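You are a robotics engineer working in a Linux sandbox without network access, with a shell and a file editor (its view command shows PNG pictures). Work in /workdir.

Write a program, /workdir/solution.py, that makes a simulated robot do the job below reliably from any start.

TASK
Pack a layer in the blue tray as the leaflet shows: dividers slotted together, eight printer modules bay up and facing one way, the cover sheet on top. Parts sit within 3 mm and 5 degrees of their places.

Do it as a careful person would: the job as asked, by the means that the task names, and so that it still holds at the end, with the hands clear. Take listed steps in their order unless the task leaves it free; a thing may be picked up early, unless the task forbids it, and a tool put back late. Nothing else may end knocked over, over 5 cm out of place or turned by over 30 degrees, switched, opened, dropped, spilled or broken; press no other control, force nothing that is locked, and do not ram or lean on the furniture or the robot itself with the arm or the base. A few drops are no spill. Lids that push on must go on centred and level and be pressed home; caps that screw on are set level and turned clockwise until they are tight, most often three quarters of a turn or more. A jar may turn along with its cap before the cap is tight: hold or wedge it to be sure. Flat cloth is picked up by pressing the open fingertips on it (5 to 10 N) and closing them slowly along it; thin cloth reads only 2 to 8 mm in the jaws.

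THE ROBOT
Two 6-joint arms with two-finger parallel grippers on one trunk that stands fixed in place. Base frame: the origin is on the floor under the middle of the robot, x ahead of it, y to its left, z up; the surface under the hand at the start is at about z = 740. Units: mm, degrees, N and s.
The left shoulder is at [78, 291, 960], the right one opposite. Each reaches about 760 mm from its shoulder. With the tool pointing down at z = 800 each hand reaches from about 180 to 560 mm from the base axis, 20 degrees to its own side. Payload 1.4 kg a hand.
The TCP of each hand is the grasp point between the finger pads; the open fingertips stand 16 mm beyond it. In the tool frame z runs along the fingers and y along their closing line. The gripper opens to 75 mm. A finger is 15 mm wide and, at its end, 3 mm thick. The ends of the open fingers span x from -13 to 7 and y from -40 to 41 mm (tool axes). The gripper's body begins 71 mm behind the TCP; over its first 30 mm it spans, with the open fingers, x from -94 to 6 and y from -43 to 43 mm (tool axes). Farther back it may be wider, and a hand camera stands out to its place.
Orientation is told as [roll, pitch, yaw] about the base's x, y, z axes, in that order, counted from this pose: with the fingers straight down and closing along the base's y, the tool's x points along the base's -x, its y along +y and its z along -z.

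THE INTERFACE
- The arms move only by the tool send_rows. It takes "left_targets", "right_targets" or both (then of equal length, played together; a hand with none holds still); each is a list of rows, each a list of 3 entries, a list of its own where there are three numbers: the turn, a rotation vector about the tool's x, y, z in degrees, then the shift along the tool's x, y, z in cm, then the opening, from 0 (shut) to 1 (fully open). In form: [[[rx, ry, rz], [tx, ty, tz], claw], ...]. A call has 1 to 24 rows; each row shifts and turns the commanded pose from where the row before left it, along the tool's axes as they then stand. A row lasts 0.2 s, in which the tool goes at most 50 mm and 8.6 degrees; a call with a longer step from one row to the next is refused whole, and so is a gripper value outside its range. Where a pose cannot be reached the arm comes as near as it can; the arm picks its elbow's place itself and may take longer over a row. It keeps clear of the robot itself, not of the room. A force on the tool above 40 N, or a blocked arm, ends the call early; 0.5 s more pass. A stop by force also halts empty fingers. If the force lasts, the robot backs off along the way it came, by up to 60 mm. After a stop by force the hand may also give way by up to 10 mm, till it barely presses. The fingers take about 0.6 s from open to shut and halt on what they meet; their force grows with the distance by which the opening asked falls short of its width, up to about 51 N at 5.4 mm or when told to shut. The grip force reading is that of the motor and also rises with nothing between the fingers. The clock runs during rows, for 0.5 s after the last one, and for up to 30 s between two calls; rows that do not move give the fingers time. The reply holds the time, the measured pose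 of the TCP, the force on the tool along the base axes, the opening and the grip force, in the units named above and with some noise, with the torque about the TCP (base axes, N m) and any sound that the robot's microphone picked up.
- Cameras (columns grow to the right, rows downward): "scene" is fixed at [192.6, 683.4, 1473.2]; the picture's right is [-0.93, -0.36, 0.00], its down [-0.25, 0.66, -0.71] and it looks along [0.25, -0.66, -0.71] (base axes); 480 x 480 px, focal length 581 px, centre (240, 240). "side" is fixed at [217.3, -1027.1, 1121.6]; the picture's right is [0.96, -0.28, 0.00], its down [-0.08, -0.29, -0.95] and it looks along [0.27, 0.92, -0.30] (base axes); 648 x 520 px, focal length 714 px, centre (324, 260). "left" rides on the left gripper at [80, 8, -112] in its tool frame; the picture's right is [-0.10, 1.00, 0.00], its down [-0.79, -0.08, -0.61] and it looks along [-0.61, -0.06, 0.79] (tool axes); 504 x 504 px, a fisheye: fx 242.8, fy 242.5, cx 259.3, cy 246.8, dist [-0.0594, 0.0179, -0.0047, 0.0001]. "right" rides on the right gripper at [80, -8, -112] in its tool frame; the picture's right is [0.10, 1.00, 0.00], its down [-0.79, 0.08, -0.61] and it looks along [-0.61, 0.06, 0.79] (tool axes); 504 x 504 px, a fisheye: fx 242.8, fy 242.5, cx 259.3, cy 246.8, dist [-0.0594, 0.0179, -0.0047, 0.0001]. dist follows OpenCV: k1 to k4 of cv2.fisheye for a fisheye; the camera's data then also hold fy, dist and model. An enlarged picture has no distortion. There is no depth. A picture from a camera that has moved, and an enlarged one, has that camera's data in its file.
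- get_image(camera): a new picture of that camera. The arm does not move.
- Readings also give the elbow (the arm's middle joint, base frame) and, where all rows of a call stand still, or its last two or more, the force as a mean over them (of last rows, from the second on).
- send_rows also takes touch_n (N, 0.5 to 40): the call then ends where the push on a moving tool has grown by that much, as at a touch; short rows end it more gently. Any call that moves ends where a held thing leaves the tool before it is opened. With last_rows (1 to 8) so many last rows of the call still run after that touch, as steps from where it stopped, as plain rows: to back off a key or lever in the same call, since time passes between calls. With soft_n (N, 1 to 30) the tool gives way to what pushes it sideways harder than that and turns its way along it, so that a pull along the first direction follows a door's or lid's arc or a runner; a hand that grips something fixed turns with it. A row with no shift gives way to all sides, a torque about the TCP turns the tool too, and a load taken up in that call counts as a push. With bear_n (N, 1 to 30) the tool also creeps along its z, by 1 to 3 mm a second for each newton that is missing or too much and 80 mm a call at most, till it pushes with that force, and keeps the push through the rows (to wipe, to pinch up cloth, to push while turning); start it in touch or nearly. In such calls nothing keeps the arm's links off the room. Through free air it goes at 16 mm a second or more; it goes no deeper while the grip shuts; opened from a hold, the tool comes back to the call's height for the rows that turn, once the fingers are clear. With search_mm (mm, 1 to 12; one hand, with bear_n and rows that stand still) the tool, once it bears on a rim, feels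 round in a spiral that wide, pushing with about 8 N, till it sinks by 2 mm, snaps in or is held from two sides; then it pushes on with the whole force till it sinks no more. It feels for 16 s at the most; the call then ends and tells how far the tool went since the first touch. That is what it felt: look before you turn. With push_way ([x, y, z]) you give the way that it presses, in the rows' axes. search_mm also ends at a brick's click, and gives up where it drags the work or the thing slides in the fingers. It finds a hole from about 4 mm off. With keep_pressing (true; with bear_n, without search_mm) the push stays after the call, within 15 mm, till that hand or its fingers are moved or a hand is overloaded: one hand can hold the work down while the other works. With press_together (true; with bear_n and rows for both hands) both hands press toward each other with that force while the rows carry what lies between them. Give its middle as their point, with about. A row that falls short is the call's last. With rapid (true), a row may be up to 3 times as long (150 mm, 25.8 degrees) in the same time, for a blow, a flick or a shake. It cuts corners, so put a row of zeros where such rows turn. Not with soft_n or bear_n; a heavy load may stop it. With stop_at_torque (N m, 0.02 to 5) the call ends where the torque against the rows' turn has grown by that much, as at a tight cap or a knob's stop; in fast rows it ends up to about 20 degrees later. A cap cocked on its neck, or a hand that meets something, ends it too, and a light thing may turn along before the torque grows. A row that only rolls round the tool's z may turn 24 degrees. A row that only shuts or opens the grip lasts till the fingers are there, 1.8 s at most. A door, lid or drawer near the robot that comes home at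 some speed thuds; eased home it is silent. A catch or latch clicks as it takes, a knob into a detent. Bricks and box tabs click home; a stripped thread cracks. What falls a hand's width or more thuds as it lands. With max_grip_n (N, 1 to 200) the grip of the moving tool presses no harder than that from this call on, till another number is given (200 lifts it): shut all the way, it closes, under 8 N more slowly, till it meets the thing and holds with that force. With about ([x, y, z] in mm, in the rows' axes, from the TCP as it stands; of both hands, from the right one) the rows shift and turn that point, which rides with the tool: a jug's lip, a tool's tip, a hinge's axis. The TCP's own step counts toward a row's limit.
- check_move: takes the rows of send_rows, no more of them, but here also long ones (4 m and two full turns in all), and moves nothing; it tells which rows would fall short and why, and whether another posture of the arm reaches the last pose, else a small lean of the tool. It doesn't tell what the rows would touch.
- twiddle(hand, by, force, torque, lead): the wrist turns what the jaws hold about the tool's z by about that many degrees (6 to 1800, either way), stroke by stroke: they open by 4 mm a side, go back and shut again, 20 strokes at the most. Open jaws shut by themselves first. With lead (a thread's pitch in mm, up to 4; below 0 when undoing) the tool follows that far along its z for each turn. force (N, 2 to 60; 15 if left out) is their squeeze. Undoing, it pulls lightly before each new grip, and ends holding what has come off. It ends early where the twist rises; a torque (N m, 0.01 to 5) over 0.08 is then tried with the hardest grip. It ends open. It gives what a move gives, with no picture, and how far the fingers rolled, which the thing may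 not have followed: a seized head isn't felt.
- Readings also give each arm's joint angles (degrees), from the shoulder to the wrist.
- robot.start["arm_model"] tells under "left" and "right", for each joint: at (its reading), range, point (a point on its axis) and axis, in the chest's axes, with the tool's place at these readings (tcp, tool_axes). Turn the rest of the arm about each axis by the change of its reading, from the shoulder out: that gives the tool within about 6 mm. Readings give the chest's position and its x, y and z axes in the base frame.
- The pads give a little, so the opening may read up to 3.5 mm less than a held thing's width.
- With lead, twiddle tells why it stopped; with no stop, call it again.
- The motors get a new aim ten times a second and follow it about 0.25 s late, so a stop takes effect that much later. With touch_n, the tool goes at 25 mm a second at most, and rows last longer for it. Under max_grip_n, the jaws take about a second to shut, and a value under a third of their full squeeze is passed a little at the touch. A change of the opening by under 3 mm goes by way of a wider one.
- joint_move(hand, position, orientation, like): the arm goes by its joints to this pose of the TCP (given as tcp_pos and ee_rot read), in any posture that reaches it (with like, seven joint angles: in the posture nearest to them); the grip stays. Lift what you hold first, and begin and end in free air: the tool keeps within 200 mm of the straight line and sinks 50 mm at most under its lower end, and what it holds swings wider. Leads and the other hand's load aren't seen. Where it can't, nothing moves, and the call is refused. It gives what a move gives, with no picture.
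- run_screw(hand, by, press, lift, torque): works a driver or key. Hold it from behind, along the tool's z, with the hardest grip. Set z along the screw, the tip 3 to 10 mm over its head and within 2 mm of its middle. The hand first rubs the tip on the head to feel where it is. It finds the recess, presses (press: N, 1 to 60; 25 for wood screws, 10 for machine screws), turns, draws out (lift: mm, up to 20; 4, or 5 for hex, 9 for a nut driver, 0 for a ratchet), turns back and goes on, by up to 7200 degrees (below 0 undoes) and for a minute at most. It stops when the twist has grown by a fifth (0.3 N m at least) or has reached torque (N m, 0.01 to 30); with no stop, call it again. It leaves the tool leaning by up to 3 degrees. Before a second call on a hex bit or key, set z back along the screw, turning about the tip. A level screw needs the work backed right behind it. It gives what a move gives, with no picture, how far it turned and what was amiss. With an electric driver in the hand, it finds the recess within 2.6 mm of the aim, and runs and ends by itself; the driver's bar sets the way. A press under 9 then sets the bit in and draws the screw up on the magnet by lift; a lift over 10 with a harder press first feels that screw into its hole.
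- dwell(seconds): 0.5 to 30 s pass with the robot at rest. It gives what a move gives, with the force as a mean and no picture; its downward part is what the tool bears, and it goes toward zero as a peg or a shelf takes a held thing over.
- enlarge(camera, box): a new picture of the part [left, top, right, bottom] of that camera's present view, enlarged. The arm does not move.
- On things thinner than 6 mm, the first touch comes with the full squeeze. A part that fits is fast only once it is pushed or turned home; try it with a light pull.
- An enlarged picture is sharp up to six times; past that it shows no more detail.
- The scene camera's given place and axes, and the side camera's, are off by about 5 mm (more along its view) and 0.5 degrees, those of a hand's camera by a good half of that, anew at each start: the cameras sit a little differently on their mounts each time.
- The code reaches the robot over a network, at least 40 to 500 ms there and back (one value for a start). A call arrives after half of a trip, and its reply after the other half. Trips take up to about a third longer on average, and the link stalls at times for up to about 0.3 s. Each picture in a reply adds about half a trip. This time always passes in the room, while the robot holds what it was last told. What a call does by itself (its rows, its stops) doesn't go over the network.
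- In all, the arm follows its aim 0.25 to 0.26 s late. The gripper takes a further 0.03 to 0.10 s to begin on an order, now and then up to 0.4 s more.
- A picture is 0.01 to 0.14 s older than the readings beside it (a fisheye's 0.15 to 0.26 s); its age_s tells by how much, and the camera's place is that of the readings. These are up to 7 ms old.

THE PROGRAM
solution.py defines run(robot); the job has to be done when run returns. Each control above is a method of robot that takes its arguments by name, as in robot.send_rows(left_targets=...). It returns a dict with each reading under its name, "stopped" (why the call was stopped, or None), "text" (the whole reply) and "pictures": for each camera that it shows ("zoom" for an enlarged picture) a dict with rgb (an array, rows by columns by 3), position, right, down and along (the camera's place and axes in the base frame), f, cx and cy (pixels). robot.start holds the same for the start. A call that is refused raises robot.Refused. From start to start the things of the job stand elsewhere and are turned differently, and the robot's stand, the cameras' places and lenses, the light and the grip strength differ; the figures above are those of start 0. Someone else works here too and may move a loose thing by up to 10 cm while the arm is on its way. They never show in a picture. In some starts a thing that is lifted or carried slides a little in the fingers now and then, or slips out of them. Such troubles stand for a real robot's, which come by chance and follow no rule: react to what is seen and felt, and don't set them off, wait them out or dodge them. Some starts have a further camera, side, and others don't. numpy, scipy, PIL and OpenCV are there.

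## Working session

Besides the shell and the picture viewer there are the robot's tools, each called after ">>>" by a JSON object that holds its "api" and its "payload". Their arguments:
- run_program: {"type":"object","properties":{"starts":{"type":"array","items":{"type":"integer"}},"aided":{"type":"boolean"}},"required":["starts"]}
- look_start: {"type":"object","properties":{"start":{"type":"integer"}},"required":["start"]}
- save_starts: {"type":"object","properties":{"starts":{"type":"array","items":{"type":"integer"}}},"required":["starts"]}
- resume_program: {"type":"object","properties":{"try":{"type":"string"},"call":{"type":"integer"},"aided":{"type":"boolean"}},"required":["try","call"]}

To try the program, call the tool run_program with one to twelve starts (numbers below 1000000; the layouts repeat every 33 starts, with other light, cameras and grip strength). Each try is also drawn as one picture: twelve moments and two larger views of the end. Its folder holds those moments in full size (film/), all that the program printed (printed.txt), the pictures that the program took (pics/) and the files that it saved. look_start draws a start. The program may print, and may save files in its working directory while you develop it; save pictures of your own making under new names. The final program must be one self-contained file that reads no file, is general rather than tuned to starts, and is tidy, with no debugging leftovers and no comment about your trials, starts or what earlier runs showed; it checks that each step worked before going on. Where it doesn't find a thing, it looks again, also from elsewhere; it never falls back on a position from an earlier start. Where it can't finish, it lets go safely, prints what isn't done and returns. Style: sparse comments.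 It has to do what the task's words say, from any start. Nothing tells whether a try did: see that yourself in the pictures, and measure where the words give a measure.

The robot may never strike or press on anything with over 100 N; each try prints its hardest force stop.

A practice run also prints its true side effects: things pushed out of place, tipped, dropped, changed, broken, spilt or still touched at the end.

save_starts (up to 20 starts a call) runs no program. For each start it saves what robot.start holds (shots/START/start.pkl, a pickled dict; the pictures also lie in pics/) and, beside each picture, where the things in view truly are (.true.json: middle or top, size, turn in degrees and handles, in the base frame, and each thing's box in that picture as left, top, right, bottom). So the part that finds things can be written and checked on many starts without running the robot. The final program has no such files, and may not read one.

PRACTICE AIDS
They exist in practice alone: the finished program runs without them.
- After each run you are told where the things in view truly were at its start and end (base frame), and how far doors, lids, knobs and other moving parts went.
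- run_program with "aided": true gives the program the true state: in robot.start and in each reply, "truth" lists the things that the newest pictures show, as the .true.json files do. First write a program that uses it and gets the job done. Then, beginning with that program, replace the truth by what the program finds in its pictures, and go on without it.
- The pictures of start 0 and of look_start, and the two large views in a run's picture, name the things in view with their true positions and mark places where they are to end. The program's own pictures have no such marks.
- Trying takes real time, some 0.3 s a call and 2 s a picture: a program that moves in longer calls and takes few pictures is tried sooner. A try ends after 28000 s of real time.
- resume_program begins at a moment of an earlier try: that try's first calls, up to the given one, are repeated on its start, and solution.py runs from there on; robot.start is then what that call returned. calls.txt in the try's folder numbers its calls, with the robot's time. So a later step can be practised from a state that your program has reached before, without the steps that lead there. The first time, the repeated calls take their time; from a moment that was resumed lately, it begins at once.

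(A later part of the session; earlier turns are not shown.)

```bash
cd /workdir; cat /tmp/mock0.txt; grep -v -E "nudge|^      " runs/mock_start0/log.txt | sed -n '/STEP module 8/,$p' | cut -c1-190 | head -90
```

```text
[61 69] STEP module 8
[61 69] overlook right 69.39 188.0 [ 14.41  48.01  70.17  52.81 -10.62  45.96]
[63 72] look 53 find 
[65 72] look 54 packed 
[65 72]    packed 0 [-0.01 -0.02 -0.01  0.03 -0.03  0.03] moved [0 0] [0.98 0.99 0.97] 
[65 72] overlook right 69.39 188.0 [ 23.98  53.98  59.15  59.75 -11.96  36.3 ]
[67 73] look 55 find 
[69 73] look 56 packed 
[69 73]    packed 1 [ 0.01 -0.03  0.01  0.05  0.03  0.04] moved [0 0] [0.98 0.99 0.97] 
[69 73] overlook right 68.75 202.27 [37.79 53.9  56.77 71.88 -2.77 50.22]
[71 75] look 57 find 
[73 75] look 58 packed 
[73 75]    packed 2 [ 0.   -0.02 -0.01  0.04  0.02  0.04] moved [0 0] [0.98 0.99 0.97] 
[73 75] overlook right 69.7 236.11 [40.85 57.81 39.88 68.97 -8.85 45.06]
[76 80] look 59 find 
[78 80] look 60 packed 
[78 80]    packed 3 [ 0.03 -0.01 -0.    0.05  0.03  0.04] moved [0 0] [0.97 0.99 0.95] 
[78 80] overlook right 69.84 183.92 [12.32 43.34 79.2  65.2   3.39 45.22]
[80 83] look 61 find 
[82 83] look 62 packed 
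[82 83]    packed 4 [-0.02  0.01  0.    0.03 -0.01  0.01] moved [0 0] [0.98 0.99 0.96] 
[82 83] overlook right 69.84 183.92 [22.93 47.1  72.48 67.4   4.75 34.67]
[84 84] look 63 find 
[86 84] look 64 packed 
[86 84]    packed 5 [ 0.02 -0.    0.01  0.05  0.02  0.04] moved [0 0] [0.98 0.99 0.96] 
[86 84] overlook right 69.84 183.92 [32.25 54.97 58.03 73.13  5.82 25.38]
[88 86] look 65 find 
[90 86] look 66 packed 
[90 86]    packed 6 [ 0.02  0.   -0.    0.03  0.01  0.02] moved [0 0] [0.98 0.99 0.96] 
[90 86] MOVE 7 left relay 19.59 [732.46 140.65 757.09] 113.98 grip 3.5 17.5 [310.   40.  756.5]
[94 94] look 67 module 
[94 94]    lift 1.43
[94 94]    at module [ 0.11 -0.38 -0.04  0.08  0.15  0.06] [0.98 0.94 0.99] 
[97 99]    gripped 5.25 [-0.18 -0.25  0.1   0.02 -0.03 -0.05]
[99 101] look 68 held 
[99 101] look 69 slid 
[99 101] look 70 slid 
[99 101] look 71 slid 
[99 101] look 72 slid 
[99 101] look 73 slid 
[99 101] look 74 slid 
[99 101] look 75 slid 
[99 101] look 76 slid 
[99 101]    held [32.15 -4.49  5.07] [  3.58   0.83  -7.51  -0.02 -15.04  -0.06] [0.97 0.87 0.99]
[100 103]       route arch (np.float64(3.0), 6, np.float64(0.0))
[102 107] look 77 held 
[102 107]    held [32.15 -4.47  5.08] [-0.01 -0.01 -0.    0.   -0.   -0.02] [0.95 0.8  0.98]
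[108 117] MOVE 7 right cell 0.0 [310.6   39.7  756.46] -0.0 grip 3.5 0.0 [429.47 -24.33 760.  ]
[112 126] look 78 module 
[112 126]    lift 1.12
[112 126]    at module [ 1.12 -0.96  0.73 -0.29 -0.1  -0.27] [0.98 0.99 0.98] 
[115 130]    gripped 3.5 [ 0.14 -0.36 -0.19 -0.04 -0.05  0.04]
[117 132] look 79 held 
[117 132]    held [-32.68 -11.55   8.2 ] [-0.69  0.71 -0.17  0.13  0.21  0.18] [0.98 0.98 0.98]
[120 138] look 80 find 
[121 138] look 81 held 
[121 138]    held [-32.64 -11.5    8.16] [-0.03 -0.05  0.05 -0.05 -0.02 -0.01] [0.96 0.97 0.97]
[125 142] look 82 watch 
[125 142]    watch [-0.46 -0.78  2.32  0.11 -0.06  0.04] in hand [ 0.01 -0.04 -0.    0.09 -0.   -0.01] [0.94 0.98 0.99] [0.99 0.99 0.99]
[125 142]    tips 3.51 1.5
[131 147] look 83 packed 
[131 147]    packed 7 [ 0.49  1.39  0.05  0.13 -0.   -0.05] moved [0.94 2.16] [0.95 0.98 0.98]  True 137
[131 147] STEP checking the modules
[131 147] overlook right 67.9 205.13 [ 10.33  51.04  55.8   64.42  -3.83 -10.29]
[133 150] look 84 find 
[135 150] look 85 packed 
[135 150]    packed 0 [-0.04 -0.09 -0.    0.09  0.02 -0.03] moved [-0.04 -0.07] [0.91 0.99 0.98]  True 209
```

>>> {"api": "run_program", "payload": {"starts": [265,267,268,269,271,272,273,274,275,278,280,281], "aided": true}}

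```text
start 265: the program ran to its end; ended at 737 s after 532 calls; force stops 0; side effects: none; picture: runs/033_start265/film.png
truly, at the start (base frame, mm): blue layer tray middle [484.0, -74.0, 751.0], turned -97.0 degrees; long divider middle [353.0, -131.0, 756.0], turned -90.0 degrees; short divider middle [323.0, -132.0, 756.0], turned -90.0 degrees; short divider middle [293.0, -132.0, 756.0], turned -90.0 degrees; short divider middle [263.0, -132.0, 756.0], turned -90.0 degrees; finished printer module middle [322.0, 250.0, 758.0], turned -2.0 degrees; finished printer module middle [275.0, 97.0, 756.0], turned 30.0 degrees; finished printer module middle [306.0, 364.0, 758.0], turned 107.0 degrees; finished printer module middle [441.0, 228.0, 759.0], turned -88.0 degrees; finished printer module middle [413.0, 338.0, 759.0], turned -96.0 degrees; finished printer module middle [529.0, 229.0, 759.0], turned -90.0 degrees; finished printer module middle [633.0, 356.0, 760.0], turned -103.0 degrees; finished printer module middle [712.0, 169.0, 756.0], turned 173.0 degrees; cover sheet middle [394.0, -411.0, 776.0], turned -8.0 degrees; divider rack middle [308.0, -132.0, 746.0], turned -90.0 degrees; feed card middle [484.0, 280.0, 741.0], turned -89.0 degrees
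truly, at the end (base frame, mm): blue layer tray middle [484.0, -74.0, 751.0], turned -97.0 degrees; long divider middle [484.0, -74.0, 755.0], turned -97.0 degrees; short divider middle [484.0, -74.0, 755.0], turned 173.0 degrees; short divider middle [473.0, -155.0, 755.0], turned 173.0 degrees; short divider middle [494.0, 8.0, 755.0], turned 172.0 degrees; finished printer module middle [513.0, -119.0, 760.0], turned -97.0 degrees; finished printer module middle [502.0, -200.0, 760.0], turned -97.0 degrees; finished printer module middle [306.0, 364.0, 758.0], turned 107.0 degrees; finished printer module middle [434.0, 226.0, 761.0], turned -88.0 degrees; finished printer module middle [524.0, -38.0, 760.0], turned -97.0 degrees; finished printer module middle [529.0, 229.0, 759.0], turned -90.0 degrees; finished printer module middle [633.0, 356.0, 760.0], turned -103.0 degrees; finished printer module middle [712.0, 169.0, 756.0], turned 173.0 degrees; cover sheet middle [394.0, -411.0, 776.0], turned -8.0 degrees; network lead middle [305.0, 490.0, 743.0]; sheet rest middle [394.0, -411.0, 757.0], turned -8.0 degrees
Not done (a module does not go into its cell): module 4, module 5, module 6, module 7, module 8, checking the modules, checking module 1, checking module 2, checking module 3, checking module 4, checking module 5, checking module 6, checking module 7, checking module 8, the cover
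t 736 wall 1562 troubles 8  D [0.  0.  1.1 0.6] P [0.4 1.4 0.8] C []

start 267: the program ran to its end; ended at 1412 s after 865 calls; force stops 0; side effects: none; picture: runs/033_start267/film.png
truly, at the start (base frame, mm): blue layer tray middle [597.0, -109.0, 751.0], turned 97.0 degrees; long divider middle [471.0, -91.0, 756.0], turned -91.0 degrees; short divider middle [441.0, -91.0, 756.0], turned -91.0 degrees; short divider middle [411.0, -90.0, 756.0], turned -91.0 degrees; short divider middle [381.0, -90.0, 756.0], turned -91.0 degrees; finished printer module middle [341.0, 348.0, 758.0], turned 70.0 degrees; finished printer module middle [353.0, 180.0, 760.0], turned 147.0 degrees; finished printer module middle [720.0, 357.0, 756.0], turned -18.0 degrees; finished printer module middle [377.0, 65.0, 756.0], turned -125.0 degrees; finished printer module middle [581.0, 344.0, 760.0], turned 40.0 degrees; finished printer module middle [588.0, 132.0, 758.0], turned 44.0 degrees; finished printer module middle [463.0, 394.0, 756.0], turned -71.0 degrees; finished printer module middle [746.0, 178.0, 756.0], turned -120.0 degrees; cover sheet middle [498.0, -409.0, 776.0], turned -6.0 degrees; divider rack middle [426.0, -91.0, 746.0], turned -91.0 degrees; feed card middle [510.0, 235.0, 741.0], turned -90.0 degrees
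truly, at the end (base frame, mm): blue layer tray middle [563.0, -121.0, 751.0], turned 97.0 degrees; long divider middle [563.0, -121.0, 755.0], turned -84.0 degrees; short divider middle [563.0, -121.0, 755.0], turned -174.0 degrees; short divider middle [572.0, -202.0, 755.0], turned -174.0 degrees; short divider middle [554.0, -39.0, 755.0], turned -174.0 degrees; finished printer module middle [533.0, -164.0, 760.0], turned -83.0 degrees; finished printer module middle [583.0, 4.0, 760.0], turned -85.0 degrees; finished printer module middle [523.0, -83.0, 760.0], turned -84.0 degrees; finished printer module middle [611.0, -239.0, 760.0], turned -83.0 degrees; finished printer module middle [592.0, -77.0, 760.0], turned -83.0 degrees; finished printer module middle [541.0, -247.0, 760.0], turned -84.0 degrees; finished printer module middle [602.0, -158.0, 760.0], turned -84.0 degrees; finished printer module middle [514.0, -3.0, 760.0], turned -85.0 degrees; cover sheet middle [563.0, -120.0, 777.0], turned 96.0 degrees; network lead middle [405.0, 490.0, 743.0]; sheet rest middle [498.0, -409.0, 757.0], turned -6.0 degrees
t 1411 wall 2436 troubles 1  D [0.  0.  1.1 1.2] P [2.  1.5 1.6 1.3 1.  1.9 0.6 1.1] C [1.]

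start 268: the program ran to its end; ended at 869 s after 594 calls; force stops 0; side effects: none; picture: runs/033_start268/film.png
truly, at the start (base frame, mm): blue layer tray middle [470.0, -78.0, 751.0], turned -85.0 degrees; long divider middle [339.0, -72.0, 756.0], turned -86.0 degrees; short divider middle [309.0, -74.0, 756.0], turned -86.0 degrees; short divider middle [279.0, -76.0, 756.0], turned -86.0 degrees; short divider middle [249.0, -78.0, 756.0], turned -86.0 degrees; finished printer module middle [273.0, 81.0, 756.0], turned -177.0 degrees; finished printer module middle [226.0, 344.0, 758.0], turned 89.0 degrees; finished printer module middle [492.0, 387.0, 756.0], turned -110.0 degrees; finished printer module middle [367.0, 184.0, 759.0], turned -89.0 degrees; finished printer module middle [455.0, 286.0, 759.0], turned -94.0 degrees; finished printer module middle [455.0, 184.0, 759.0], turned -91.0 degrees; finished printer module middle [317.0, 397.0, 756.0], turned 89.0 degrees; finished printer module middle [625.0, 201.0, 758.0], turned -33.0 degrees; cover sheet middle [398.0, -379.0, 776.0], turned -10.0 degrees; sheet rest middle [398.0, -379.0, 757.0], turned -10.0 degrees; feed card middle [410.0, 235.0, 741.0], turned -90.0 degrees
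truly, at the end (base frame, mm): blue layer tray middle [470.0, -78.0, 751.0], turned -85.0 degrees; long divider middle [470.0, -78.0, 755.0], turned -85.0 degrees; short divider middle [470.0, -78.0, 755.0], turned -175.0 degrees; short divider middle [478.0, -160.0, 755.0], turned -175.0 degrees; short divider middle [463.0, 4.0, 755.0], turned -175.0 degrees; finished printer module middle [517.0, -196.0, 760.0], turned -85.0 degrees; finished printer module middle [424.0, 42.0, 760.0], turned -85.0 degrees; finished printer module middle [508.0, -115.0, 760.0], turned -85.0 degrees; finished printer module middle [502.0, -34.0, 760.0], turned -86.0 degrees; finished printer module middle [439.0, -120.0, 760.0], turned -85.0 degrees; finished printer module middle [493.0, 47.0, 760.0], turned -86.0 degrees; finished printer module middle [446.0, -204.0, 760.0], turned -84.0 degrees; finished printer module middle [431.0, -40.0, 760.0], turned -85.0 degrees; cover sheet middle [469.0, -78.0, 777.0], turned -85.0 degrees; network lead middle [305.0, 490.0, 743.0]; network plug middle [407.0, 464.0, 747.0], turned -90.0 degrees
t 868 wall 1647 troubles 2  D [0.  0.  0.9 0.3] P [2.4 0.6 0.8 1.1 2.  0.9 0.7 0.3] C [1.]

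start 269: the program ran to its end; ended at 1545 s after 873 calls; force stops 0; side effects: none; picture: runs/033_start269/film.png
truly, at the start (base frame, mm): blue layer tray middle [531.0, -193.0, 751.0], turned 92.0 degrees; long divider middle [402.0, -166.0, 756.0], turned -82.0 degrees; short divider middle [372.0, -170.0, 756.0], turned -82.0 degrees; short divider middle [343.0, -175.0, 756.0], turned -82.0 degrees; short divider middle [313.0, -179.0, 756.0], turned -82.0 degrees; finished printer module middle [351.0, 267.0, 759.0], turned -89.0 degrees; finished printer module middle [538.0, 52.0, 756.0], turned 105.0 degrees; finished printer module middle [429.0, 316.0, 760.0], turned 78.0 degrees; finished printer module middle [362.0, 165.0, 759.0], turned 24.0 degrees; finished printer module middle [527.0, 281.0, 759.0], turned -89.0 degrees; finished printer module middle [535.0, 180.0, 759.0], turned -86.0 degrees; finished printer module middle [632.0, 341.0, 758.0], turned -19.0 degrees; finished printer module middle [649.0, 188.0, 758.0], turned 14.0 degrees; cover sheet middle [447.0, -441.0, 776.0], turned -6.0 degrees; divider rack middle [358.0, -172.0, 746.0], turned -82.0 degrees; network lead middle [355.0, 440.0, 743.0]
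truly, at the end (base frame, mm): blue layer tray middle [530.0, -194.0, 751.0], turned 92.0 degrees; long divider middle [530.0, -194.0, 755.0], turned -88.0 degrees; short divider middle [531.0, -194.0, 755.0], turned -178.0 degrees; short divider middle [533.0, -276.0, 755.0], turned -178.0 degrees; short divider middle [528.0, -112.0, 755.0], turned -179.0 degrees; finished printer module middle [564.0, -153.0, 760.0], turned -88.0 degrees; finished printer module middle [497.0, -237.0, 760.0], turned -88.0 degrees; finished printer module middle [567.0, -235.0, 760.0], turned -89.0 degrees; finished printer module middle [568.0, -317.0, 760.0], turned -89.0 degrees; finished printer module middle [499.0, -318.0, 760.0], turned -89.0 degrees; finished printer module middle [563.0, -70.0, 760.0], turned -89.0 degrees; finished printer module middle [491.0, -73.0, 760.0], turned -89.0 degrees; finished printer module middle [495.0, -155.0, 760.0], turned -90.0 degrees; cover sheet middle [530.0, -194.0, 777.0], turned 92.0 degrees; network lead middle [355.0, 440.0, 743.0]; power lead middle [354.0, 550.0, 743.0]
t 1545 wall 2660 troubles 2  D [0.  1.  0.1 0.9] P [1.5 1.2 1.6 1.6 0.2 2.7 1.  2. ] C [0.]

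start 271: the program ran to its end; ended at 1118 s after 732 calls; force stops 0; side effects: none; picture: runs/033_start271/film.png
truly, at the start (base frame, mm): blue layer tray middle [531.0, -115.0, 751.0], turned -97.0 degrees; long divider middle [401.0, -81.0, 756.0], turned -97.0 degrees; short divider middle [371.0, -77.0, 756.0], turned -97.0 degrees; short divider middle [342.0, -74.0, 756.0], turned -97.0 degrees; short divider middle [312.0, -70.0, 756.0], turned -97.0 degrees; finished printer module middle [288.0, 260.0, 760.0], turned 17.0 degrees; finished printer module middle [288.0, 134.0, 758.0], turned 119.0 degrees; finished printer module middle [382.0, 183.0, 759.0], turned 88.0 degrees; finished printer module middle [368.0, 389.0, 756.0], turned -179.0 degrees; finished printer module middle [707.0, 308.0, 756.0], turned 122.0 degrees; finished printer module middle [468.0, 195.0, 759.0], turned -11.0 degrees; finished printer module middle [553.0, 397.0, 756.0], turned 63.0 degrees; finished printer module middle [596.0, 152.0, 759.0], turned -91.0 degrees; cover sheet middle [470.0, -393.0, 776.0], turned 4.0 degrees; divider rack middle [356.0, -75.0, 746.0], turned -97.0 degrees; feed card middle [460.0, 235.0, 741.0], turned -90.0 degrees
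truly, at the end (base frame, mm): blue layer tray middle [531.0, -116.0, 751.0], turned -97.0 degrees; long divider middle [531.0, -116.0, 755.0], turned -97.0 degrees; short divider middle [531.0, -116.0, 755.0], turned 173.0 degrees; short divider middle [521.0, -197.0, 755.0], turned 173.0 degrees; short divider middle [541.0, -34.0, 755.0], turned 172.0 degrees; finished printer module middle [490.0, -153.0, 760.0], turned -96.0 degrees; finished printer module middle [501.0, -70.0, 760.0], turned -99.0 degrees; finished printer module middle [580.0, 2.0, 760.0], turned -97.0 degrees; finished printer module middle [560.0, -159.0, 760.0], turned -97.0 degrees; finished printer module middle [512.0, 10.0, 760.0], turned -96.0 degrees; finished printer module middle [549.0, -242.0, 760.0], turned -98.0 degrees; finished printer module middle [480.0, -231.0, 760.0], turned -97.0 degrees; finished printer module middle [571.0, -78.0, 760.0], turned -97.0 degrees; cover sheet middle [529.0, -115.0, 777.0], turned 82.0 degrees; network lead middle [355.0, 490.0, 743.0]; network plug middle [457.0, 464.0, 747.0], turned -90.0 degrees
t 1118 wall 2054 troubles 1  D [0.  0.  0.4 0.6] P [1.1 1.  0.4 1.9 1.2 1.4 2.9 1.7] C [2.2]

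start 272: the program ran to its end; ended at 865 s after 591 calls; force stops 0; side effects: none; picture: runs/033_start272/film.png
truly, at the start (base frame, mm): blue layer tray middle [474.0, -207.0, 751.0], turned -88.0 degrees; long divider middle [356.0, -228.0, 756.0], turned -88.0 degrees; short divider middle [326.0, -229.0, 756.0], turned -88.0 degrees; short divider middle [296.0, -231.0, 756.0], turned -88.0 degrees; short divider middle [266.0, -232.0, 756.0], turned -88.0 degrees; finished printer module middle [556.0, 236.0, 756.0], turned -169.0 degrees; finished printer module middle [263.0, -98.0, 756.0], turned -168.0 degrees; finished printer module middle [357.0, 197.0, 758.0], turned 95.0 degrees; finished printer module middle [355.0, 30.0, 759.0], turned -88.0 degrees; finished printer module middle [661.0, 89.0, 756.0], turned 133.0 degrees; finished printer module middle [443.0, 32.0, 759.0], turned -90.0 degrees; finished printer module middle [529.0, 135.0, 759.0], turned -89.0 degrees; finished printer module middle [531.0, 33.0, 759.0], turned -93.0 degrees; cover sheet middle [353.0, -526.0, 776.0], turned -16.0 degrees; divider rack middle [311.0, -230.0, 746.0], turned -88.0 degrees; power lead middle [304.0, 450.0, 743.0]
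truly, at the end (base frame, mm): blue layer tray middle [473.0, -207.0, 751.0], turned -88.0 degrees; long divider middle [473.0, -207.0, 755.0], turned -88.0 degrees; short divider middle [473.0, -207.0, 755.0], turned -178.0 degrees; short divider middle [476.0, -289.0, 755.0], turned -178.0 degrees; short divider middle [470.0, -125.0, 755.0], turned -178.0 degrees; finished printer module middle [437.0, -167.0, 760.0], turned -89.0 degrees; finished printer module middle [441.0, -330.0, 760.0], turned -89.0 degrees; finished printer module middle [439.0, -250.0, 760.0], turned -88.0 degrees; finished printer module middle [511.0, -329.0, 760.0], turned -88.0 degrees; finished printer module middle [435.0, -86.0, 760.0], turned -89.0 degrees; finished printer module middle [509.0, -247.0, 760.0], turned -88.0 degrees; finished printer module middle [504.0, -83.0, 760.0], turned -88.0 degrees; finished printer module middle [506.0, -165.0, 760.0], turned -88.0 degrees; cover sheet middle [472.0, -206.0, 777.0], turned 92.0 degrees; power lead middle [304.0, 450.0, 743.0]; sheet rest middle [353.0, -526.0, 757.0], turned -16.0 degrees
t 865 wall 1672 troubles 0  D [0.  0.  0.1 0.1] P [0.9 1.5 0.8 0.9 1.8 0.2 0.7 0.2] C [1.4]

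start 273: the program ran to its end; ended at 920 s after 615 calls; force stops 0; side effects: none; picture: runs/033_start273/film.png
truly, at the start (base frame, mm): blue layer tray middle [544.0, -192.0, 751.0], turned -90.0 degrees; long divider middle [422.0, -205.0, 756.0], turned -95.0 degrees; short divider middle [392.0, -203.0, 756.0], turned -95.0 degrees; short divider middle [362.0, -200.0, 756.0], turned -95.0 degrees; short divider middle [332.0, -197.0, 756.0], turned -95.0 degrees; finished printer module middle [290.0, 138.0, 759.0], turned -112.0 degrees; finished printer module middle [479.0, 292.0, 756.0], turned 167.0 degrees; finished printer module middle [417.0, 186.0, 759.0], turned -87.0 degrees; finished printer module middle [417.0, 84.0, 759.0], turned -89.0 degrees; finished printer module middle [505.0, 186.0, 759.0], turned -94.0 degrees; finished printer module middle [320.0, 26.0, 760.0], turned -151.0 degrees; finished printer module middle [720.0, 216.0, 756.0], turned 60.0 degrees; finished printer module middle [581.0, 62.0, 759.0], turned 90.0 degrees; cover sheet middle [477.0, -532.0, 776.0], turned 7.0 degrees; divider rack middle [377.0, -201.0, 746.0], turned -95.0 degrees; feed card middle [460.0, 135.0, 741.0], turned -90.0 degrees
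truly, at the end (base frame, mm): blue layer tray middle [543.0, -193.0, 751.0], turned -90.0 degrees; long divider middle [543.0, -192.0, 755.0], turned 90.0 degrees; short divider middle [543.0, -193.0, 755.0], turned 180.0 degrees; short divider middle [543.0, -275.0, 755.0], turned -180.0 degrees; short divider middle [543.0, -110.0, 755.0], turned 180.0 degrees; finished printer module middle [508.0, -314.0, 760.0], turned -90.0 degrees; finished printer module middle [507.0, -235.0, 760.0], turned -89.0 degrees; finished printer module middle [578.0, -151.0, 760.0], turned -90.0 degrees; finished printer module middle [578.0, -316.0, 760.0], turned -90.0 degrees; finished printer module middle [579.0, -69.0, 760.0], turned -90.0 degrees; finished printer module middle [578.0, -235.0, 760.0], turned -90.0 degrees; finished printer module middle [508.0, -69.0, 760.0], turned -89.0 degrees; finished printer module middle [506.0, -152.0, 760.0], turned -91.0 degrees; cover sheet middle [542.0, -193.0, 777.0], turned 90.0 degrees; power lead middle [354.0, 500.0, 743.0]; network lead middle [355.0, 390.0, 743.0]
t 920 wall 1695 troubles 0  D [1. 0. 0. 1.] P [2.  1.2 1.1 0.4 1.7 1.1 1.1 1.6] C [1.]

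start 274: the program ran to its end; ended at 1036 s after 695 calls; force stops 0; side effects: none; picture: runs/033_start274/film.png
truly, at the start (base frame, mm): blue layer tray middle [606.0, -109.0, 751.0], turned -101.0 degrees; long divider middle [433.0, -44.0, 756.0], turned -89.0 degrees; short divider middle [403.0, -44.0, 756.0], turned -89.0 degrees; short divider middle [373.0, -44.0, 756.0], turned -89.0 degrees; short divider middle [343.0, -45.0, 756.0], turned -89.0 degrees; finished printer module middle [352.0, 268.0, 759.0], turned -174.0 degrees; finished printer module middle [346.0, 114.0, 758.0], turned 126.0 degrees; finished printer module middle [467.0, 286.0, 759.0], turned -87.0 degrees; finished printer module middle [467.0, 184.0, 759.0], turned -89.0 degrees; finished printer module middle [555.0, 225.0, 759.0], turned -79.0 degrees; finished printer module middle [768.0, 282.0, 756.0], turned -1.0 degrees; finished printer module middle [643.0, 286.0, 759.0], turned -90.0 degrees; finished printer module middle [667.0, 170.0, 759.0], turned -180.0 degrees; cover sheet middle [546.0, -420.0, 776.0], turned 4.0 degrees; divider rack middle [388.0, -44.0, 746.0], turned -89.0 degrees; feed card middle [510.0, 235.0, 741.0], turned -90.0 degrees
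truly, at the end (base frame, mm): blue layer tray middle [605.0, -110.0, 751.0], turned -101.0 degrees; long divider middle [605.0, -110.0, 755.0], turned -101.0 degrees; short divider middle [605.0, -110.0, 755.0], turned 169.0 degrees; short divider middle [590.0, -190.0, 755.0], turned 169.0 degrees; short divider middle [620.0, -29.0, 755.0], turned 169.0 degrees; finished printer module middle [617.0, -236.0, 760.0], turned -100.0 degrees; finished printer module middle [631.0, -157.0, 760.0], turned -100.0 degrees; finished printer module middle [563.0, -144.0, 760.0], turned -100.0 degrees; finished printer module middle [547.0, -224.0, 760.0], turned -101.0 degrees; finished printer module middle [645.0, -76.0, 760.0], turned -101.0 degrees; finished printer module middle [591.0, 17.0, 760.0], turned -100.0 degrees; finished printer module middle [663.0, 4.0, 760.0], turned -100.0 degrees; finished printer module middle [577.0, -63.0, 760.0], turned -101.0 degrees; cover sheet middle [604.0, -110.0, 777.0], turned 79.0 degrees; network lead middle [405.0, 490.0, 743.0]; network plug middle [507.0, 464.0, 747.0], turned -90.0 degrees
t 1035 wall 1861 troubles 0  D [0.  0.  0.8 0.8] P [2.  0.2 0.8 0.2 1.8 2.8 0.6 1.1] C [1.]

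start 275: the program ran to its end; ended at 954 s after 584 calls; force stops 0; side effects: none; picture: runs/033_start275/film.png
truly, at the start (base frame, mm): blue layer tray middle [480.0, -314.0, 751.0], turned 86.0 degrees; long divider middle [331.0, -315.0, 756.0], turned -84.0 degrees; short divider middle [301.0, -318.0, 756.0], turned -84.0 degrees; short divider middle [271.0, -322.0, 756.0], turned -84.0 degrees; short divider middle [241.0, -325.0, 756.0], turned -84.0 degrees; finished printer module middle [366.0, 192.0, 756.0], turned -102.0 degrees; finished printer module middle [256.0, 49.0, 759.0], turned 10.0 degrees; finished printer module middle [696.0, 124.0, 756.0], turned 73.0 degrees; finished printer module middle [267.0, -89.0, 758.0], turned -53.0 degrees; finished printer module middle [420.0, 18.0, 759.0], turned 149.0 degrees; finished printer module middle [483.0, -83.0, 757.0], turned 3.0 degrees; finished printer module middle [559.0, 164.0, 756.0], turned 169.0 degrees; finished printer module middle [635.0, -4.0, 756.0], turned 148.0 degrees; cover sheet middle [411.0, -597.0, 776.0], turned 6.0 degrees; power lead middle [304.0, 400.0, 743.0]; network lead middle [305.0, 290.0, 743.0]
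truly, at the end (base frame, mm): blue layer tray middle [480.0, -313.0, 751.0], turned 86.0 degrees; long divider middle [480.0, -313.0, 755.0], turned -94.0 degrees; short divider middle [480.0, -314.0, 755.0], turned -4.0 degrees; short divider middle [475.0, -396.0, 755.0], turned -4.0 degrees; short divider middle [485.0, -232.0, 755.0], turned -4.0 degrees; finished printer module middle [437.0, -434.0, 760.0], turned -94.0 degrees; finished printer module middle [522.0, -194.0, 760.0], turned -94.0 degrees; finished printer module middle [453.0, -189.0, 760.0], turned -94.0 degrees; finished printer module middle [507.0, -438.0, 760.0], turned -93.0 degrees; finished printer module middle [517.0, -274.0, 760.0], turned -93.0 degrees; finished printer module middle [512.0, -357.0, 760.0], turned -94.0 degrees; finished printer module middle [442.0, -352.0, 760.0], turned -94.0 degrees; finished printer module middle [448.0, -271.0, 760.0], turned -94.0 degrees; cover sheet middle [480.0, -314.0, 777.0], turned 86.0 degrees; power lead middle [304.0, 400.0, 743.0]; power plug middle [404.0, 426.0, 746.0], turned -90.0 degrees
t 954 wall 1719 troubles 0  D [0.  1.  1.4 1.1] P [1.2 1.7 1.2 1.1 0.6 0.8 0.6 1.4] C [1.]

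start 278: the program ran to its end; ended at 1064 s after 586 calls; force stops 0; side effects: none; picture: runs/033_start278/film.png
truly, at the start (base frame, mm): blue layer tray middle [409.0, -57.0, 751.0], turned -90.0 degrees; long divider middle [304.0, -77.0, 756.0], turned -89.0 degrees; short divider middle [274.0, -77.0, 756.0], turned -89.0 degrees; short divider middle [244.0, -78.0, 756.0], turned -89.0 degrees; short divider middle [214.0, -78.0, 756.0], turned -89.0 degrees; finished printer module middle [223.0, 56.0, 756.0], turned 6.0 degrees; finished printer module middle [226.0, 151.0, 760.0], turned -100.0 degrees; finished printer module middle [229.0, 356.0, 758.0], turned -123.0 degrees; finished printer module middle [317.0, 184.0, 759.0], turned -89.0 degrees; finished printer module middle [648.0, 289.0, 756.0], turned -166.0 degrees; finished printer module middle [475.0, 217.0, 759.0], turned -65.0 degrees; finished printer module middle [447.0, 390.0, 756.0], turned -67.0 degrees; finished printer module middle [615.0, 175.0, 756.0], turned 164.0 degrees; cover sheet middle [330.0, -361.0, 776.0], turned 5.0 degrees; feed card middle [360.0, 235.0, 741.0], turned -90.0 degrees; divider rack middle [259.0, -78.0, 746.0], turned -89.0 degrees
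truly, at the end (base frame, mm): blue layer tray middle [408.0, -57.0, 751.0], turned -90.0 degrees; long divider middle [408.0, -57.0, 755.0], turned -90.0 degrees; short divider middle [409.0, -57.0, 755.0], turned 180.0 degrees; short divider middle [408.0, -139.0, 755.0], turned -180.0 degrees; short divider middle [408.0, 25.0, 755.0], turned 180.0 degrees; finished printer module middle [372.0, -179.0, 760.0], turned -89.0 degrees; finished printer module middle [444.0, -179.0, 760.0], turned -90.0 degrees; finished printer module middle [371.0, -99.0, 760.0], turned -90.0 degrees; finished printer module middle [444.0, -15.0, 760.0], turned -90.0 degrees; finished printer module middle [372.0, -16.0, 760.0], turned -92.0 degrees; finished printer module middle [443.0, 66.0, 760.0], turned -89.0 degrees; finished printer module middle [443.0, -99.0, 760.0], turned -89.0 degrees; finished printer module middle [373.0, 66.0, 760.0], turned -90.0 degrees; cover sheet middle [407.0, -58.0, 777.0], turned 91.0 degrees; network lead middle [255.0, 490.0, 743.0]; sheet rest middle [330.0, -361.0, 757.0], turned 5.0 degrees
t 1064 wall 1801 troubles 1  D [0. 1. 0. 0.] P [1.2 1.7 1.9 1.7 0.6 0.4 1.1 0.4] C [1.4]

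start 280: the program ran to its end; ended at 1001 s after 552 calls; force stops 0; side effects: none; picture: runs/033_start280/film.png
truly, at the start (base frame, mm): blue layer tray middle [482.0, -254.0, 751.0], turned -87.0 degrees; long divider middle [352.0, -284.0, 756.0], turned -84.0 degrees; short divider middle [322.0, -287.0, 756.0], turned -84.0 degrees; short divider middle [292.0, -290.0, 756.0], turned -84.0 degrees; short divider middle [262.0, -294.0, 756.0], turned -84.0 degrees; finished printer module middle [272.0, 121.0, 759.0], turned -94.0 degrees; finished printer module middle [272.0, 19.0, 759.0], turned -92.0 degrees; finished printer module middle [360.0, 122.0, 759.0], turned -87.0 degrees; finished printer module middle [360.0, 20.0, 759.0], turned -89.0 degrees; finished printer module middle [324.0, 247.0, 756.0], turned -175.0 degrees; finished printer module middle [454.0, 51.0, 759.0], turned -79.0 degrees; finished printer module middle [585.0, 121.0, 758.0], turned -87.0 degrees; finished printer module middle [536.0, 21.0, 759.0], turned -93.0 degrees; cover sheet middle [450.0, -571.0, 776.0], turned -7.0 degrees; power lead middle [304.0, 450.0, 743.0]; network lead middle [305.0, 340.0, 743.0]
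truly, at the end (base frame, mm): blue layer tray middle [482.0, -254.0, 751.0], turned -87.0 degrees; long divider middle [482.0, -254.0, 755.0], turned -87.0 degrees; short divider middle [482.0, -254.0, 755.0], turned 3.0 degrees; short divider middle [487.0, -336.0, 755.0], turned 4.0 degrees; short divider middle [477.0, -172.0, 755.0], turned 3.0 degrees; finished printer module middle [454.0, -379.0, 760.0], turned -87.0 degrees; finished printer module middle [450.0, -297.0, 760.0], turned -87.0 degrees; finished printer module middle [525.0, -375.0, 760.0], turned -87.0 degrees; finished printer module middle [519.0, -292.0, 760.0], turned -87.0 degrees; finished printer module middle [444.0, -215.0, 760.0], turned -86.0 degrees; finished printer module middle [514.0, -211.0, 760.0], turned -87.0 degrees; finished printer module middle [439.0, -134.0, 760.0], turned -87.0 degrees; finished printer module middle [510.0, -130.0, 760.0], turned -87.0 degrees; cover sheet middle [482.0, -253.0, 777.0], turned 93.0 degrees; power lead middle [304.0, 450.0, 743.0]; power plug middle [404.0, 476.0, 746.0], turned -90.0 degrees
t 1000 wall 1724 troubles 2  D [0.  0.  0.7 0.7] P [1.  1.2 2.  1.2 0.5 0.5 1.6 0.7] C [1.]

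start 281: the program ran to its end; ended at 1248 s after 688 calls; force stops 0; side effects: none; picture: runs/033_start281/film.png
truly, at the start (base frame, mm): blue layer tray middle [608.0, -263.0, 751.0], turned 97.0 degrees; long divider middle [458.0, -277.0, 756.0], turned -99.0 degrees; short divider middle [428.0, -273.0, 756.0], turned -99.0 degrees; short divider middle [398.0, -268.0, 756.0], turned -99.0 degrees; short divider middle [369.0, -263.0, 756.0], turned -99.0 degrees; finished printer module middle [355.0, 159.0, 759.0], turned 177.0 degrees; finished printer module middle [379.0, 34.0, 759.0], turned -93.0 degrees; finished printer module middle [625.0, 260.0, 756.0], turned -145.0 degrees; finished printer module middle [467.0, 34.0, 759.0], turned -89.0 degrees; finished printer module middle [360.0, -129.0, 756.0], turned 43.0 degrees; finished printer module middle [496.0, 187.0, 758.0], turned 123.0 degrees; finished printer module middle [611.0, 102.0, 759.0], turned -52.0 degrees; finished printer module middle [744.0, 99.0, 756.0], turned 168.0 degrees; cover sheet middle [608.0, -561.0, 776.0], turned 1.0 degrees; power lead middle [404.0, 450.0, 743.0]; network lead middle [405.0, 340.0, 743.0]
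truly, at the end (base frame, mm): blue layer tray middle [576.0, -263.0, 751.0], turned 97.0 degrees; long divider middle [576.0, -263.0, 755.0], turned -84.0 degrees; short divider middle [576.0, -263.0, 755.0], turned -173.0 degrees; short divider middle [585.0, -345.0, 755.0], turned -174.0 degrees; short divider middle [566.0, -182.0, 755.0], turned -174.0 degrees; finished printer module middle [607.0, -217.0, 760.0], turned -84.0 degrees; finished printer module middle [555.0, -390.0, 760.0], turned -83.0 degrees; finished printer module middle [544.0, -309.0, 760.0], turned -81.0 degrees; finished printer module middle [615.0, -300.0, 760.0], turned -83.0 degrees; finished printer module middle [598.0, -137.0, 760.0], turned -83.0 degrees; finished printer module middle [626.0, -381.0, 760.0], turned -84.0 degrees; finished printer module middle [538.0, -227.0, 760.0], turned -84.0 degrees; finished printer module middle [529.0, -145.0, 760.0], turned -84.0 degrees; cover sheet middle [577.0, -262.0, 777.0], turned 96.0 degrees; power lead middle [404.0, 450.0, 743.0]; network lead middle [405.0, 340.0, 743.0]
t 1248 wall 2181 troubles 0  D [0.  0.  1.2 0.4] P [2.  1.  2.1 0.6 2.7 0.7 2.2 3.1] C [1.4]
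```

```bash
cd /workdir; cp solution.py solution_run033.py; cp -r dev dev_v8; for s in 265 267 268 269 271 272 273 274 275 278 280 281; do echo == $s; grep -h TROUBLE runs/033_start$s/log.txt | cut -c1-150; done; W=190 ./lg 33 265 'STEP module 4' 130
```

```text
== 265
[341 496] TROUBLE fill_cell (3,) a module does not go into its cell
[366 527] TROUBLE fill_cell (3,) a module does not go into its cell
[390 556] TROUBLE fill_cell (3,) a module does not go into its cell
[417 589] TROUBLE fill_cell (3,) a module does not go into its cell
[444 622] TROUBLE fill_cell (3,) a module does not go into its cell
[472 655] TROUBLE fill_cell (3,) a module does not go into its cell
[497 686] TROUBLE fill_cell (3,) a module does not go into its cell
[525 720] TROUBLE fill_cell (3,) a module does not go into its cell
== 267
[196 304] TROUBLE place_divider (0,) a place is out of the right arm's reach
== 268
[468 674] TROUBLE fill_cell (7,) a module was not where it had been
[476 686] TROUBLE fill_cell (7,) a module was not where it had been
== 269
[511 856] TROUBLE fill_cell (1,) a module does not sit in the fingers as it should
[691 1204] TROUBLE fill_cell (5,) the right arm was stopped: stopped in row 1 (right hand): the held thing left the tool; the commanded pose is now th
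== 271
[687 1044] TROUBLE place_cover () the cover or the tray was lost from sight
== 272
== 273
== 274
== 275
== 278
[546 986] TROUBLE place_cover () the cover or the tray was lost from sight
== 280
[472 853] TROUBLE fill_cell (7,) the tray was lost from sight
[483 876] TROUBLE fill_cell (7,) the tray was lost from sight
== 281
[308 451] STEP module 4
[308 451] MOVE 3 left cell 1.0 [454.28 222.67 757.16] -90.0 grip 3.5 1.0 [544.7 36.94 760.]
[311 456] lift 1.03
[311 456] at module [-1.83 0.42 0.44 1.33 0.91 0.55] [0.88 0.97 0.98] vs truth [13.71 -3.5 -1.4] yaw -1.5 tilt 0
[314 462] gripped 3.5 [0.81 -0.38 -0.64 0.07 0.02 0.01]
[316 463] held [-33.46 -9.71 9.32] [0.15 0.16 -0.22 0.01 -0.05 0.13] [0.83 0.97 0.98]
[320 469] held [-33.46 -9.71 9.32] [0. 0. 0. 0. 0. 0.] [0.28 0.72 0.67]
[324 476] watch [0.79 4.23 13.21 0.94 -0.12 0.01] in hand [0. 0. 0. 0. 0. 0.] [0.08 0.04 0.01] [0.8 0.98 0.97]
[326 479] held [-33.46 -9.71 9.32] [0. 0. 0. 0. 0. 0.] [0.21 0.41 0.58]
[328 479] watch [1.46 1.94 30.98 3.49 -2.06 -0.61] in hand [0.97 0.71 1.44 3.14 -1.94 -0.55] [0.24 0.25 0.35] [0.78 0.98 0.96]
[333 486] watch [0.82 6.6 12.24 -1.51 1.36 0.64] in hand [0. 0. 0. 0. 0. 0.] [0.08 0.04 0.01] [0.82 0.98 0.97]
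[335 489] held [-33.46 -9.71 9.32] [0. 0. 0. 0. 0. 0.] [0.18 0.33 0.48]
[337 489] watch [0.69 0.11 27.88 1.54 -2.43 0.27] in hand [0.41 1.17 1.61 1.69 -2.75 0.46] [0.29 0.09 0.1] [0.77 0.98 0.96]
[341 496] watch [-0.46 5.56 12.88 -0.2 2.41 -0.17] in hand [0. 0. 0. 0. 0. 0.] [0.08 0.04 0.01] [0.82 0.98 0.98]
[341 496] TROUBLE fill_cell (3,) a module does not go into its cell
[342 499] MOVE 3 left cell 0 [549.94 35.97 812.56] -98.69 grip 3.1 0 [543.66 36.29 760.]
[345 500] held [-33.46 -9.71 9.32] [0. 0. 0. 0. 0. 0.] [0.27 0.89 0.76]
[349 507] watch [1.26 3.63 13.21 0.66 -0.22 0.06] in hand [0. 0. 0. 0. 0. 0.] [0.08 0.04 0.01] [0.8 0.98 0.96]
[351 510] held [-33.46 -9.71 9.32] [0. 0. 0. 0. 0. 0.] [0.23 0.36 0.52]
[353 510] watch [-0.32 -0.32 29.79 2.84 -3.24 0.68] in hand [0.13 1.39 1.97 3.04 -3.34 0.64] [0.32 0.17 0.24] [0.77 0.98 0.96]
[358 518] watch [2.4 5.81 12.47 -1.25 3.04 -0.63] in hand [0. 0. 0. 0. 0. 0.] [0.08 0.04 0.01] [0.84 0.98 0.98]
[360 520] held [-33.46 -9.71 9.32] [0. 0. 0. 0. 0. 0.] [0.2 0.38 0.55]
[362 520] watch [-0.14 1.05 27.81 1.97 -0.86 0.82] in hand [0.79 1.28 1.95 2.11 -0.82 0.62] [0.24 0.07 0.09] [0.78 0.98 0.97]
[366 527] watch [-0.17 2.92 12.72 -0.85 0.42 -0.68] in hand [0. 0. 0. 0. 0. 0.] [0.08 0.04 0.01] [0.81 0.98 0.97]
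[366 527] TROUBLE fill_cell (3,) a module does not go into its cell
[367 530] MOVE 3 left cell 0 [547.75 36.27 813.66] -99.17 grip 3.1 0 [543.95 36.62 760.]
[370 532] held [-33.46 -9.71 9.32] [0. 0. 0. 0. 0. 0.] [0.28 0.88 0.79]
[374 538] watch [1.04 1.29 13.11 -0. -0.1 -0.1] in hand [0. 0. 0. 0. 0. 0.] [0.08 0.04 0.01] [0.81 0.98 0.97]
[376 541] held [-33.46 -9.71 9.32] [0. 0. 0. 0. 0. 0.] [0.19 0.35 0.49]
[378 541] watch [0.97 -1.35 24.89 0.05 -1.45 -0.04] in hand [0.7 -0.08 -0.37 0.26 -1.46 0.03] [0.28 0.03 0.02] [0.8 0.93 0.96]
[382 547] watch [-1.2 5.38 12.92 0.86 1.02 0.24] in hand [0. 0. 0. 0. 0. 0.] [0.08 0.04 0.01] [0.8 0.91 0.97]
[384 550] held [-33.46 -9.71 9.32] [0. 0. 0. 0. 0. 0.] [0.22 0.42 0.57]
[386 550] watch [3.2 2.06 33.86 1.89 -0.04 -0.91] in hand [1.44 -0.72 -1.42 0.84 0.43 -0.78] [0.26 0.22 0.29] [0.78 0.93 0.96]
[390 556] watch [0.56 5.32 14.06 0.37 -0.78 0.85] in hand [0. 0. 0. 0. 0. 0.] [0.08 0.04 0.01] [0.77 0.91 0.96]
[390 556] TROUBLE fill_cell (3,) a module does not go into its cell
[391 559] MOVE 3 left cell 0 [551.65 35.26 812.98] -97.64 grip 3.1 0 [544.91 37.13 760.]
[394 560] held [-33.46 -9.71 9.32] [0. 0. 0. 0. 0. 0.] [0.24 0.89 0.79]
[398 567] watch [2.27 4.99 13.53 1.08 -0.47 -0.11] in hand [0. 0. 0. 0. 0. 0.] [0.08 0.04 0.01] [0.78 0.89 0.96]
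[400 570] held [-33.46 -9.71 9.32] [0. 0. 0. 0. 0. 0.] [0.2 0.41 0.57]
[402 570] watch [1.45 1.9 30.65 3.71 -2.02 -0.71] in hand [0.75 1.08 1.74 3.59 -1.91 -0.63] [0.27 0.22 0.31] [0.79 0.94 0.96]
[407 577] watch [0.62 5.76 12.46 -2.04 1.42 0.81] in hand [0. 0. 0. 0. 0. 0.] [0.08 0.04 0.01] [0.82 0.96 0.97]
[409 580] held [-33.46 -9.71 9.32] [0. 0. 0. 0. 0. 0.] [0.21 0.43 0.58]
[411 580] watch [3.66 1.75 31.62 3.47 -0.39 -0.77] in hand [1.25 1.14 1.78 3.37 0.07 -0.47] [0.21 0.22 0.29] [0.77 0.95 0.96]
[417 589] watch [0.73 2.84 13.37 -2.21 -0.62 0.37] in hand [0. 0. 0. 0. 0. 0.] [0.08 0.04 0.01] [0.8 0.96 0.97]
[417 589] TROUBLE fill_cell (3,) a module does not go into its cell
[418 592] MOVE 3 left cell 0 [548.18 36.74 813.11] -98.03 grip 3.1 0 [544.97 36.88 760.]
[421 593] held [-33.46 -9.71 9.32] [0. 0. 0. 0. 0. 0.] [0.32 0.87 0.79]
[426 601] watch [0.41 4.7 13.49 0.86 -0.47 -0.02] in hand [0. 0. 0. 0. 0. 0.] [0.08 0.04 0.01] [0.78 0.93 0.97]
[428 604] held [-33.46 -9.71 9.32] [0. 0. 0. 0. 0. 0.] [0.25 0.39 0.58]
[430 604] watch [1.3 0.04 29.97 2.5 -2.07 -0.16] in hand [0.48 1.51 2.11 2.59 -2.02 0.05] [0.26 0.14 0.19] [0.77 0.96 0.96]
[436 613] watch [2.13 4.33 12.35 -1.05 1.22 -0.13] in hand [0. 0. 0. 0. 0. 0.] [0.08 0.04 0.01] [0.82 0.94 0.97]
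[438 616] held [-33.46 -9.71 9.32] [0. 0. 0. 0. 0. 0.] [0.25 0.43 0.6]
[440 616] watch [2.49 1.43 32.69 2.16 -1.68 -0.18] in hand [0.88 -0. -0.11 1.55 -1.29 -0.04] [0.27 0.19 0.26] [0.78 0.95 0.96]
[444 622] watch [-0.41 7. 12.6 0.01 0.9 0.23] in hand [0. 0. 0. 0. 0. 0.] [0.08 0.04 0.01] [0.79 0.95 0.97]
[444 622] TROUBLE fill_cell (3,) a module does not go into its cell
[445 625] MOVE 3 left cell 0 [551.93 36.73 813.3] -98.33 grip 3.1 0 [544.6 36.39 760.]
[448 627] held [-33.46 -9.71 9.32] [0. 0. 0. 0. 0. 0.] [0.36 0.8 0.73]
[453 634] watch [0.07 4.19 13.22 0.78 -0.2 -0.06] in hand [0. 0. 0. 0. 0. 0.] [0.08 0.04 0.01] [0.8 0.93 0.97]
[455 637] held [-33.46 -9.71 9.32] [0. 0. 0. 0. 0. 0.] [0.21 0.4 0.57]
[457 637] watch [1.57 1.13 31.22 3.26 -0.77 -0.9] in hand [1.1 1.09 1.71 3.03 -0.7 -0.95] [0.25 0.24 0.31] [0.78 0.95 0.97]
[463 645] watch [0.65 6.77 13.02 -1.31 0.05 1.13] in hand [0. 0. 0. 0. 0. 0.] [0.08 0.04 0.01] [0.8 0.97 0.97]
[465 648] held [-33.46 -9.71 9.32] [0. 0. 0. 0. 0. 0.] [0.29 0.36 0.52]
[467 648] watch [0.65 1.32 30.72 3.48 -0.82 0.08] in hand [0.7 1.65 2.64 3.59 -0.86 0.27] [0.22 0.19 0.25] [0.77 0.94 0.96]
[472 655] watch [1.42 2.38 12.55 -2.22 0.54 -0.25] in hand [0. 0. 0. 0. 0. 0.] [0.08 0.04 0.01] [0.81 0.96 0.97]
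[472 655] TROUBLE fill_cell (3,) a module does not go into its cell
[473 659] MOVE 3 left cell 0 [548.4 36.15 814.96] -98.65 grip 3.1 0 [545.94 38.15 760.]
[476 660] held [-33.46 -9.71 9.32] [0. 0. 0. 0. 0. 0.] [0.27 0.79 0.71]
[480 666] watch [1.86 2.69 13.33 0.73 -0.45 -0.25] in hand [0. 0. 0. 0. 0. 0.] [0.08 0.04 0.01] [0.82 0.95 0.96]
[482 669] held [-33.46 -9.71 9.32] [0. 0. 0. 0. 0. 0.] [0.21 0.45 0.6]
[484 669] watch [2.07 1.98 33.03 2.07 1.18 -1.34] in hand [1.67 -0.01 0.05 1.44 1.35 -1.42] [0.29 0.25 0.33] [0.8 0.98 0.96]
[488 676] watch [-1.05 -0.07 13.88 -1.14 -1.54 1.31] in hand [0. 0. 0. 0. 0. 0.] [0.08 0.04 0.01] [0.78 0.94 0.96]
[490 678] held [-33.46 -9.71 9.32] [0. 0. 0. 0. 0. 0.] [0.23 0.42 0.59]
[492 678] watch [1.84 1.84 31.11 3.54 0.21 -0.33] in hand [0.91 1.24 1.76 3.18 0.23 -0.21] [0.27 0.24 0.33] [0.8 0.95 0.96]
[497 686] watch [-1.03 4.76 13.45 -1.98 -0.89 0.35] in hand [0. 0. 0. 0. 0. 0.] [0.08 0.04 0.01] [0.7 0.95 0.96]
[497 686] TROUBLE fill_cell (3,) a module does not go into its cell
[498 689] MOVE 3 left cell 0 [551.85 36.92 815.27] -98.09 grip 3.1 0 [545.21 36.75 760.]
[501 690] held [-33.46 -9.71 9.32] [0. 0. 0. 0. 0. 0.] [0.33 0.79 0.72]
[505 697] watch [-0.11 5.59 13.24 1.18 -0.33 0.19] in hand [0. 0. 0. 0. 0. 0.] [0.08 0.04 0.01] [0.79 0.94 0.97]
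[507 700] held [-33.46 -9.71 9.32] [0. 0. 0. 0. 0. 0.] [0.21 0.4 0.57]
[509 700] watch [-0.84 1.23 31.11 4.23 -1.68 -0.2] in hand [0.52 1.41 2.06 4.08 -1.76 -0.24] [0.27 0.24 0.34] [0.78 0.93 0.97]
[515 709] watch [0.91 3.35 12.6 -2.8 1.37 0.4] in hand [0. 0. 0. 0. 0. 0.] [0.08 0.04 0.01] [0.83 0.97 0.97]
[517 711] held [-33.46 -9.71 9.32] [0. 0. 0. 0. 0. 0.] [0.21 0.39 0.56]
[519 711] watch [1.48 1.36 31.24 3.58 -1.12 -0.69] in hand [0.97 1.55 2.3 3.68 -0.76 -0.37] [0.22 0.23 0.31] [0.79 0.94 0.96]
[525 720] watch [0.23 2.3 12.44 -2.42 0.48 0.51] in hand [0. 0. 0. 0. 0. 0.] [0.08 0.04 0.01] [0.82 0.94 0.97]
[525 720] TROUBLE fill_cell (3,) a module does not go into its cell
```

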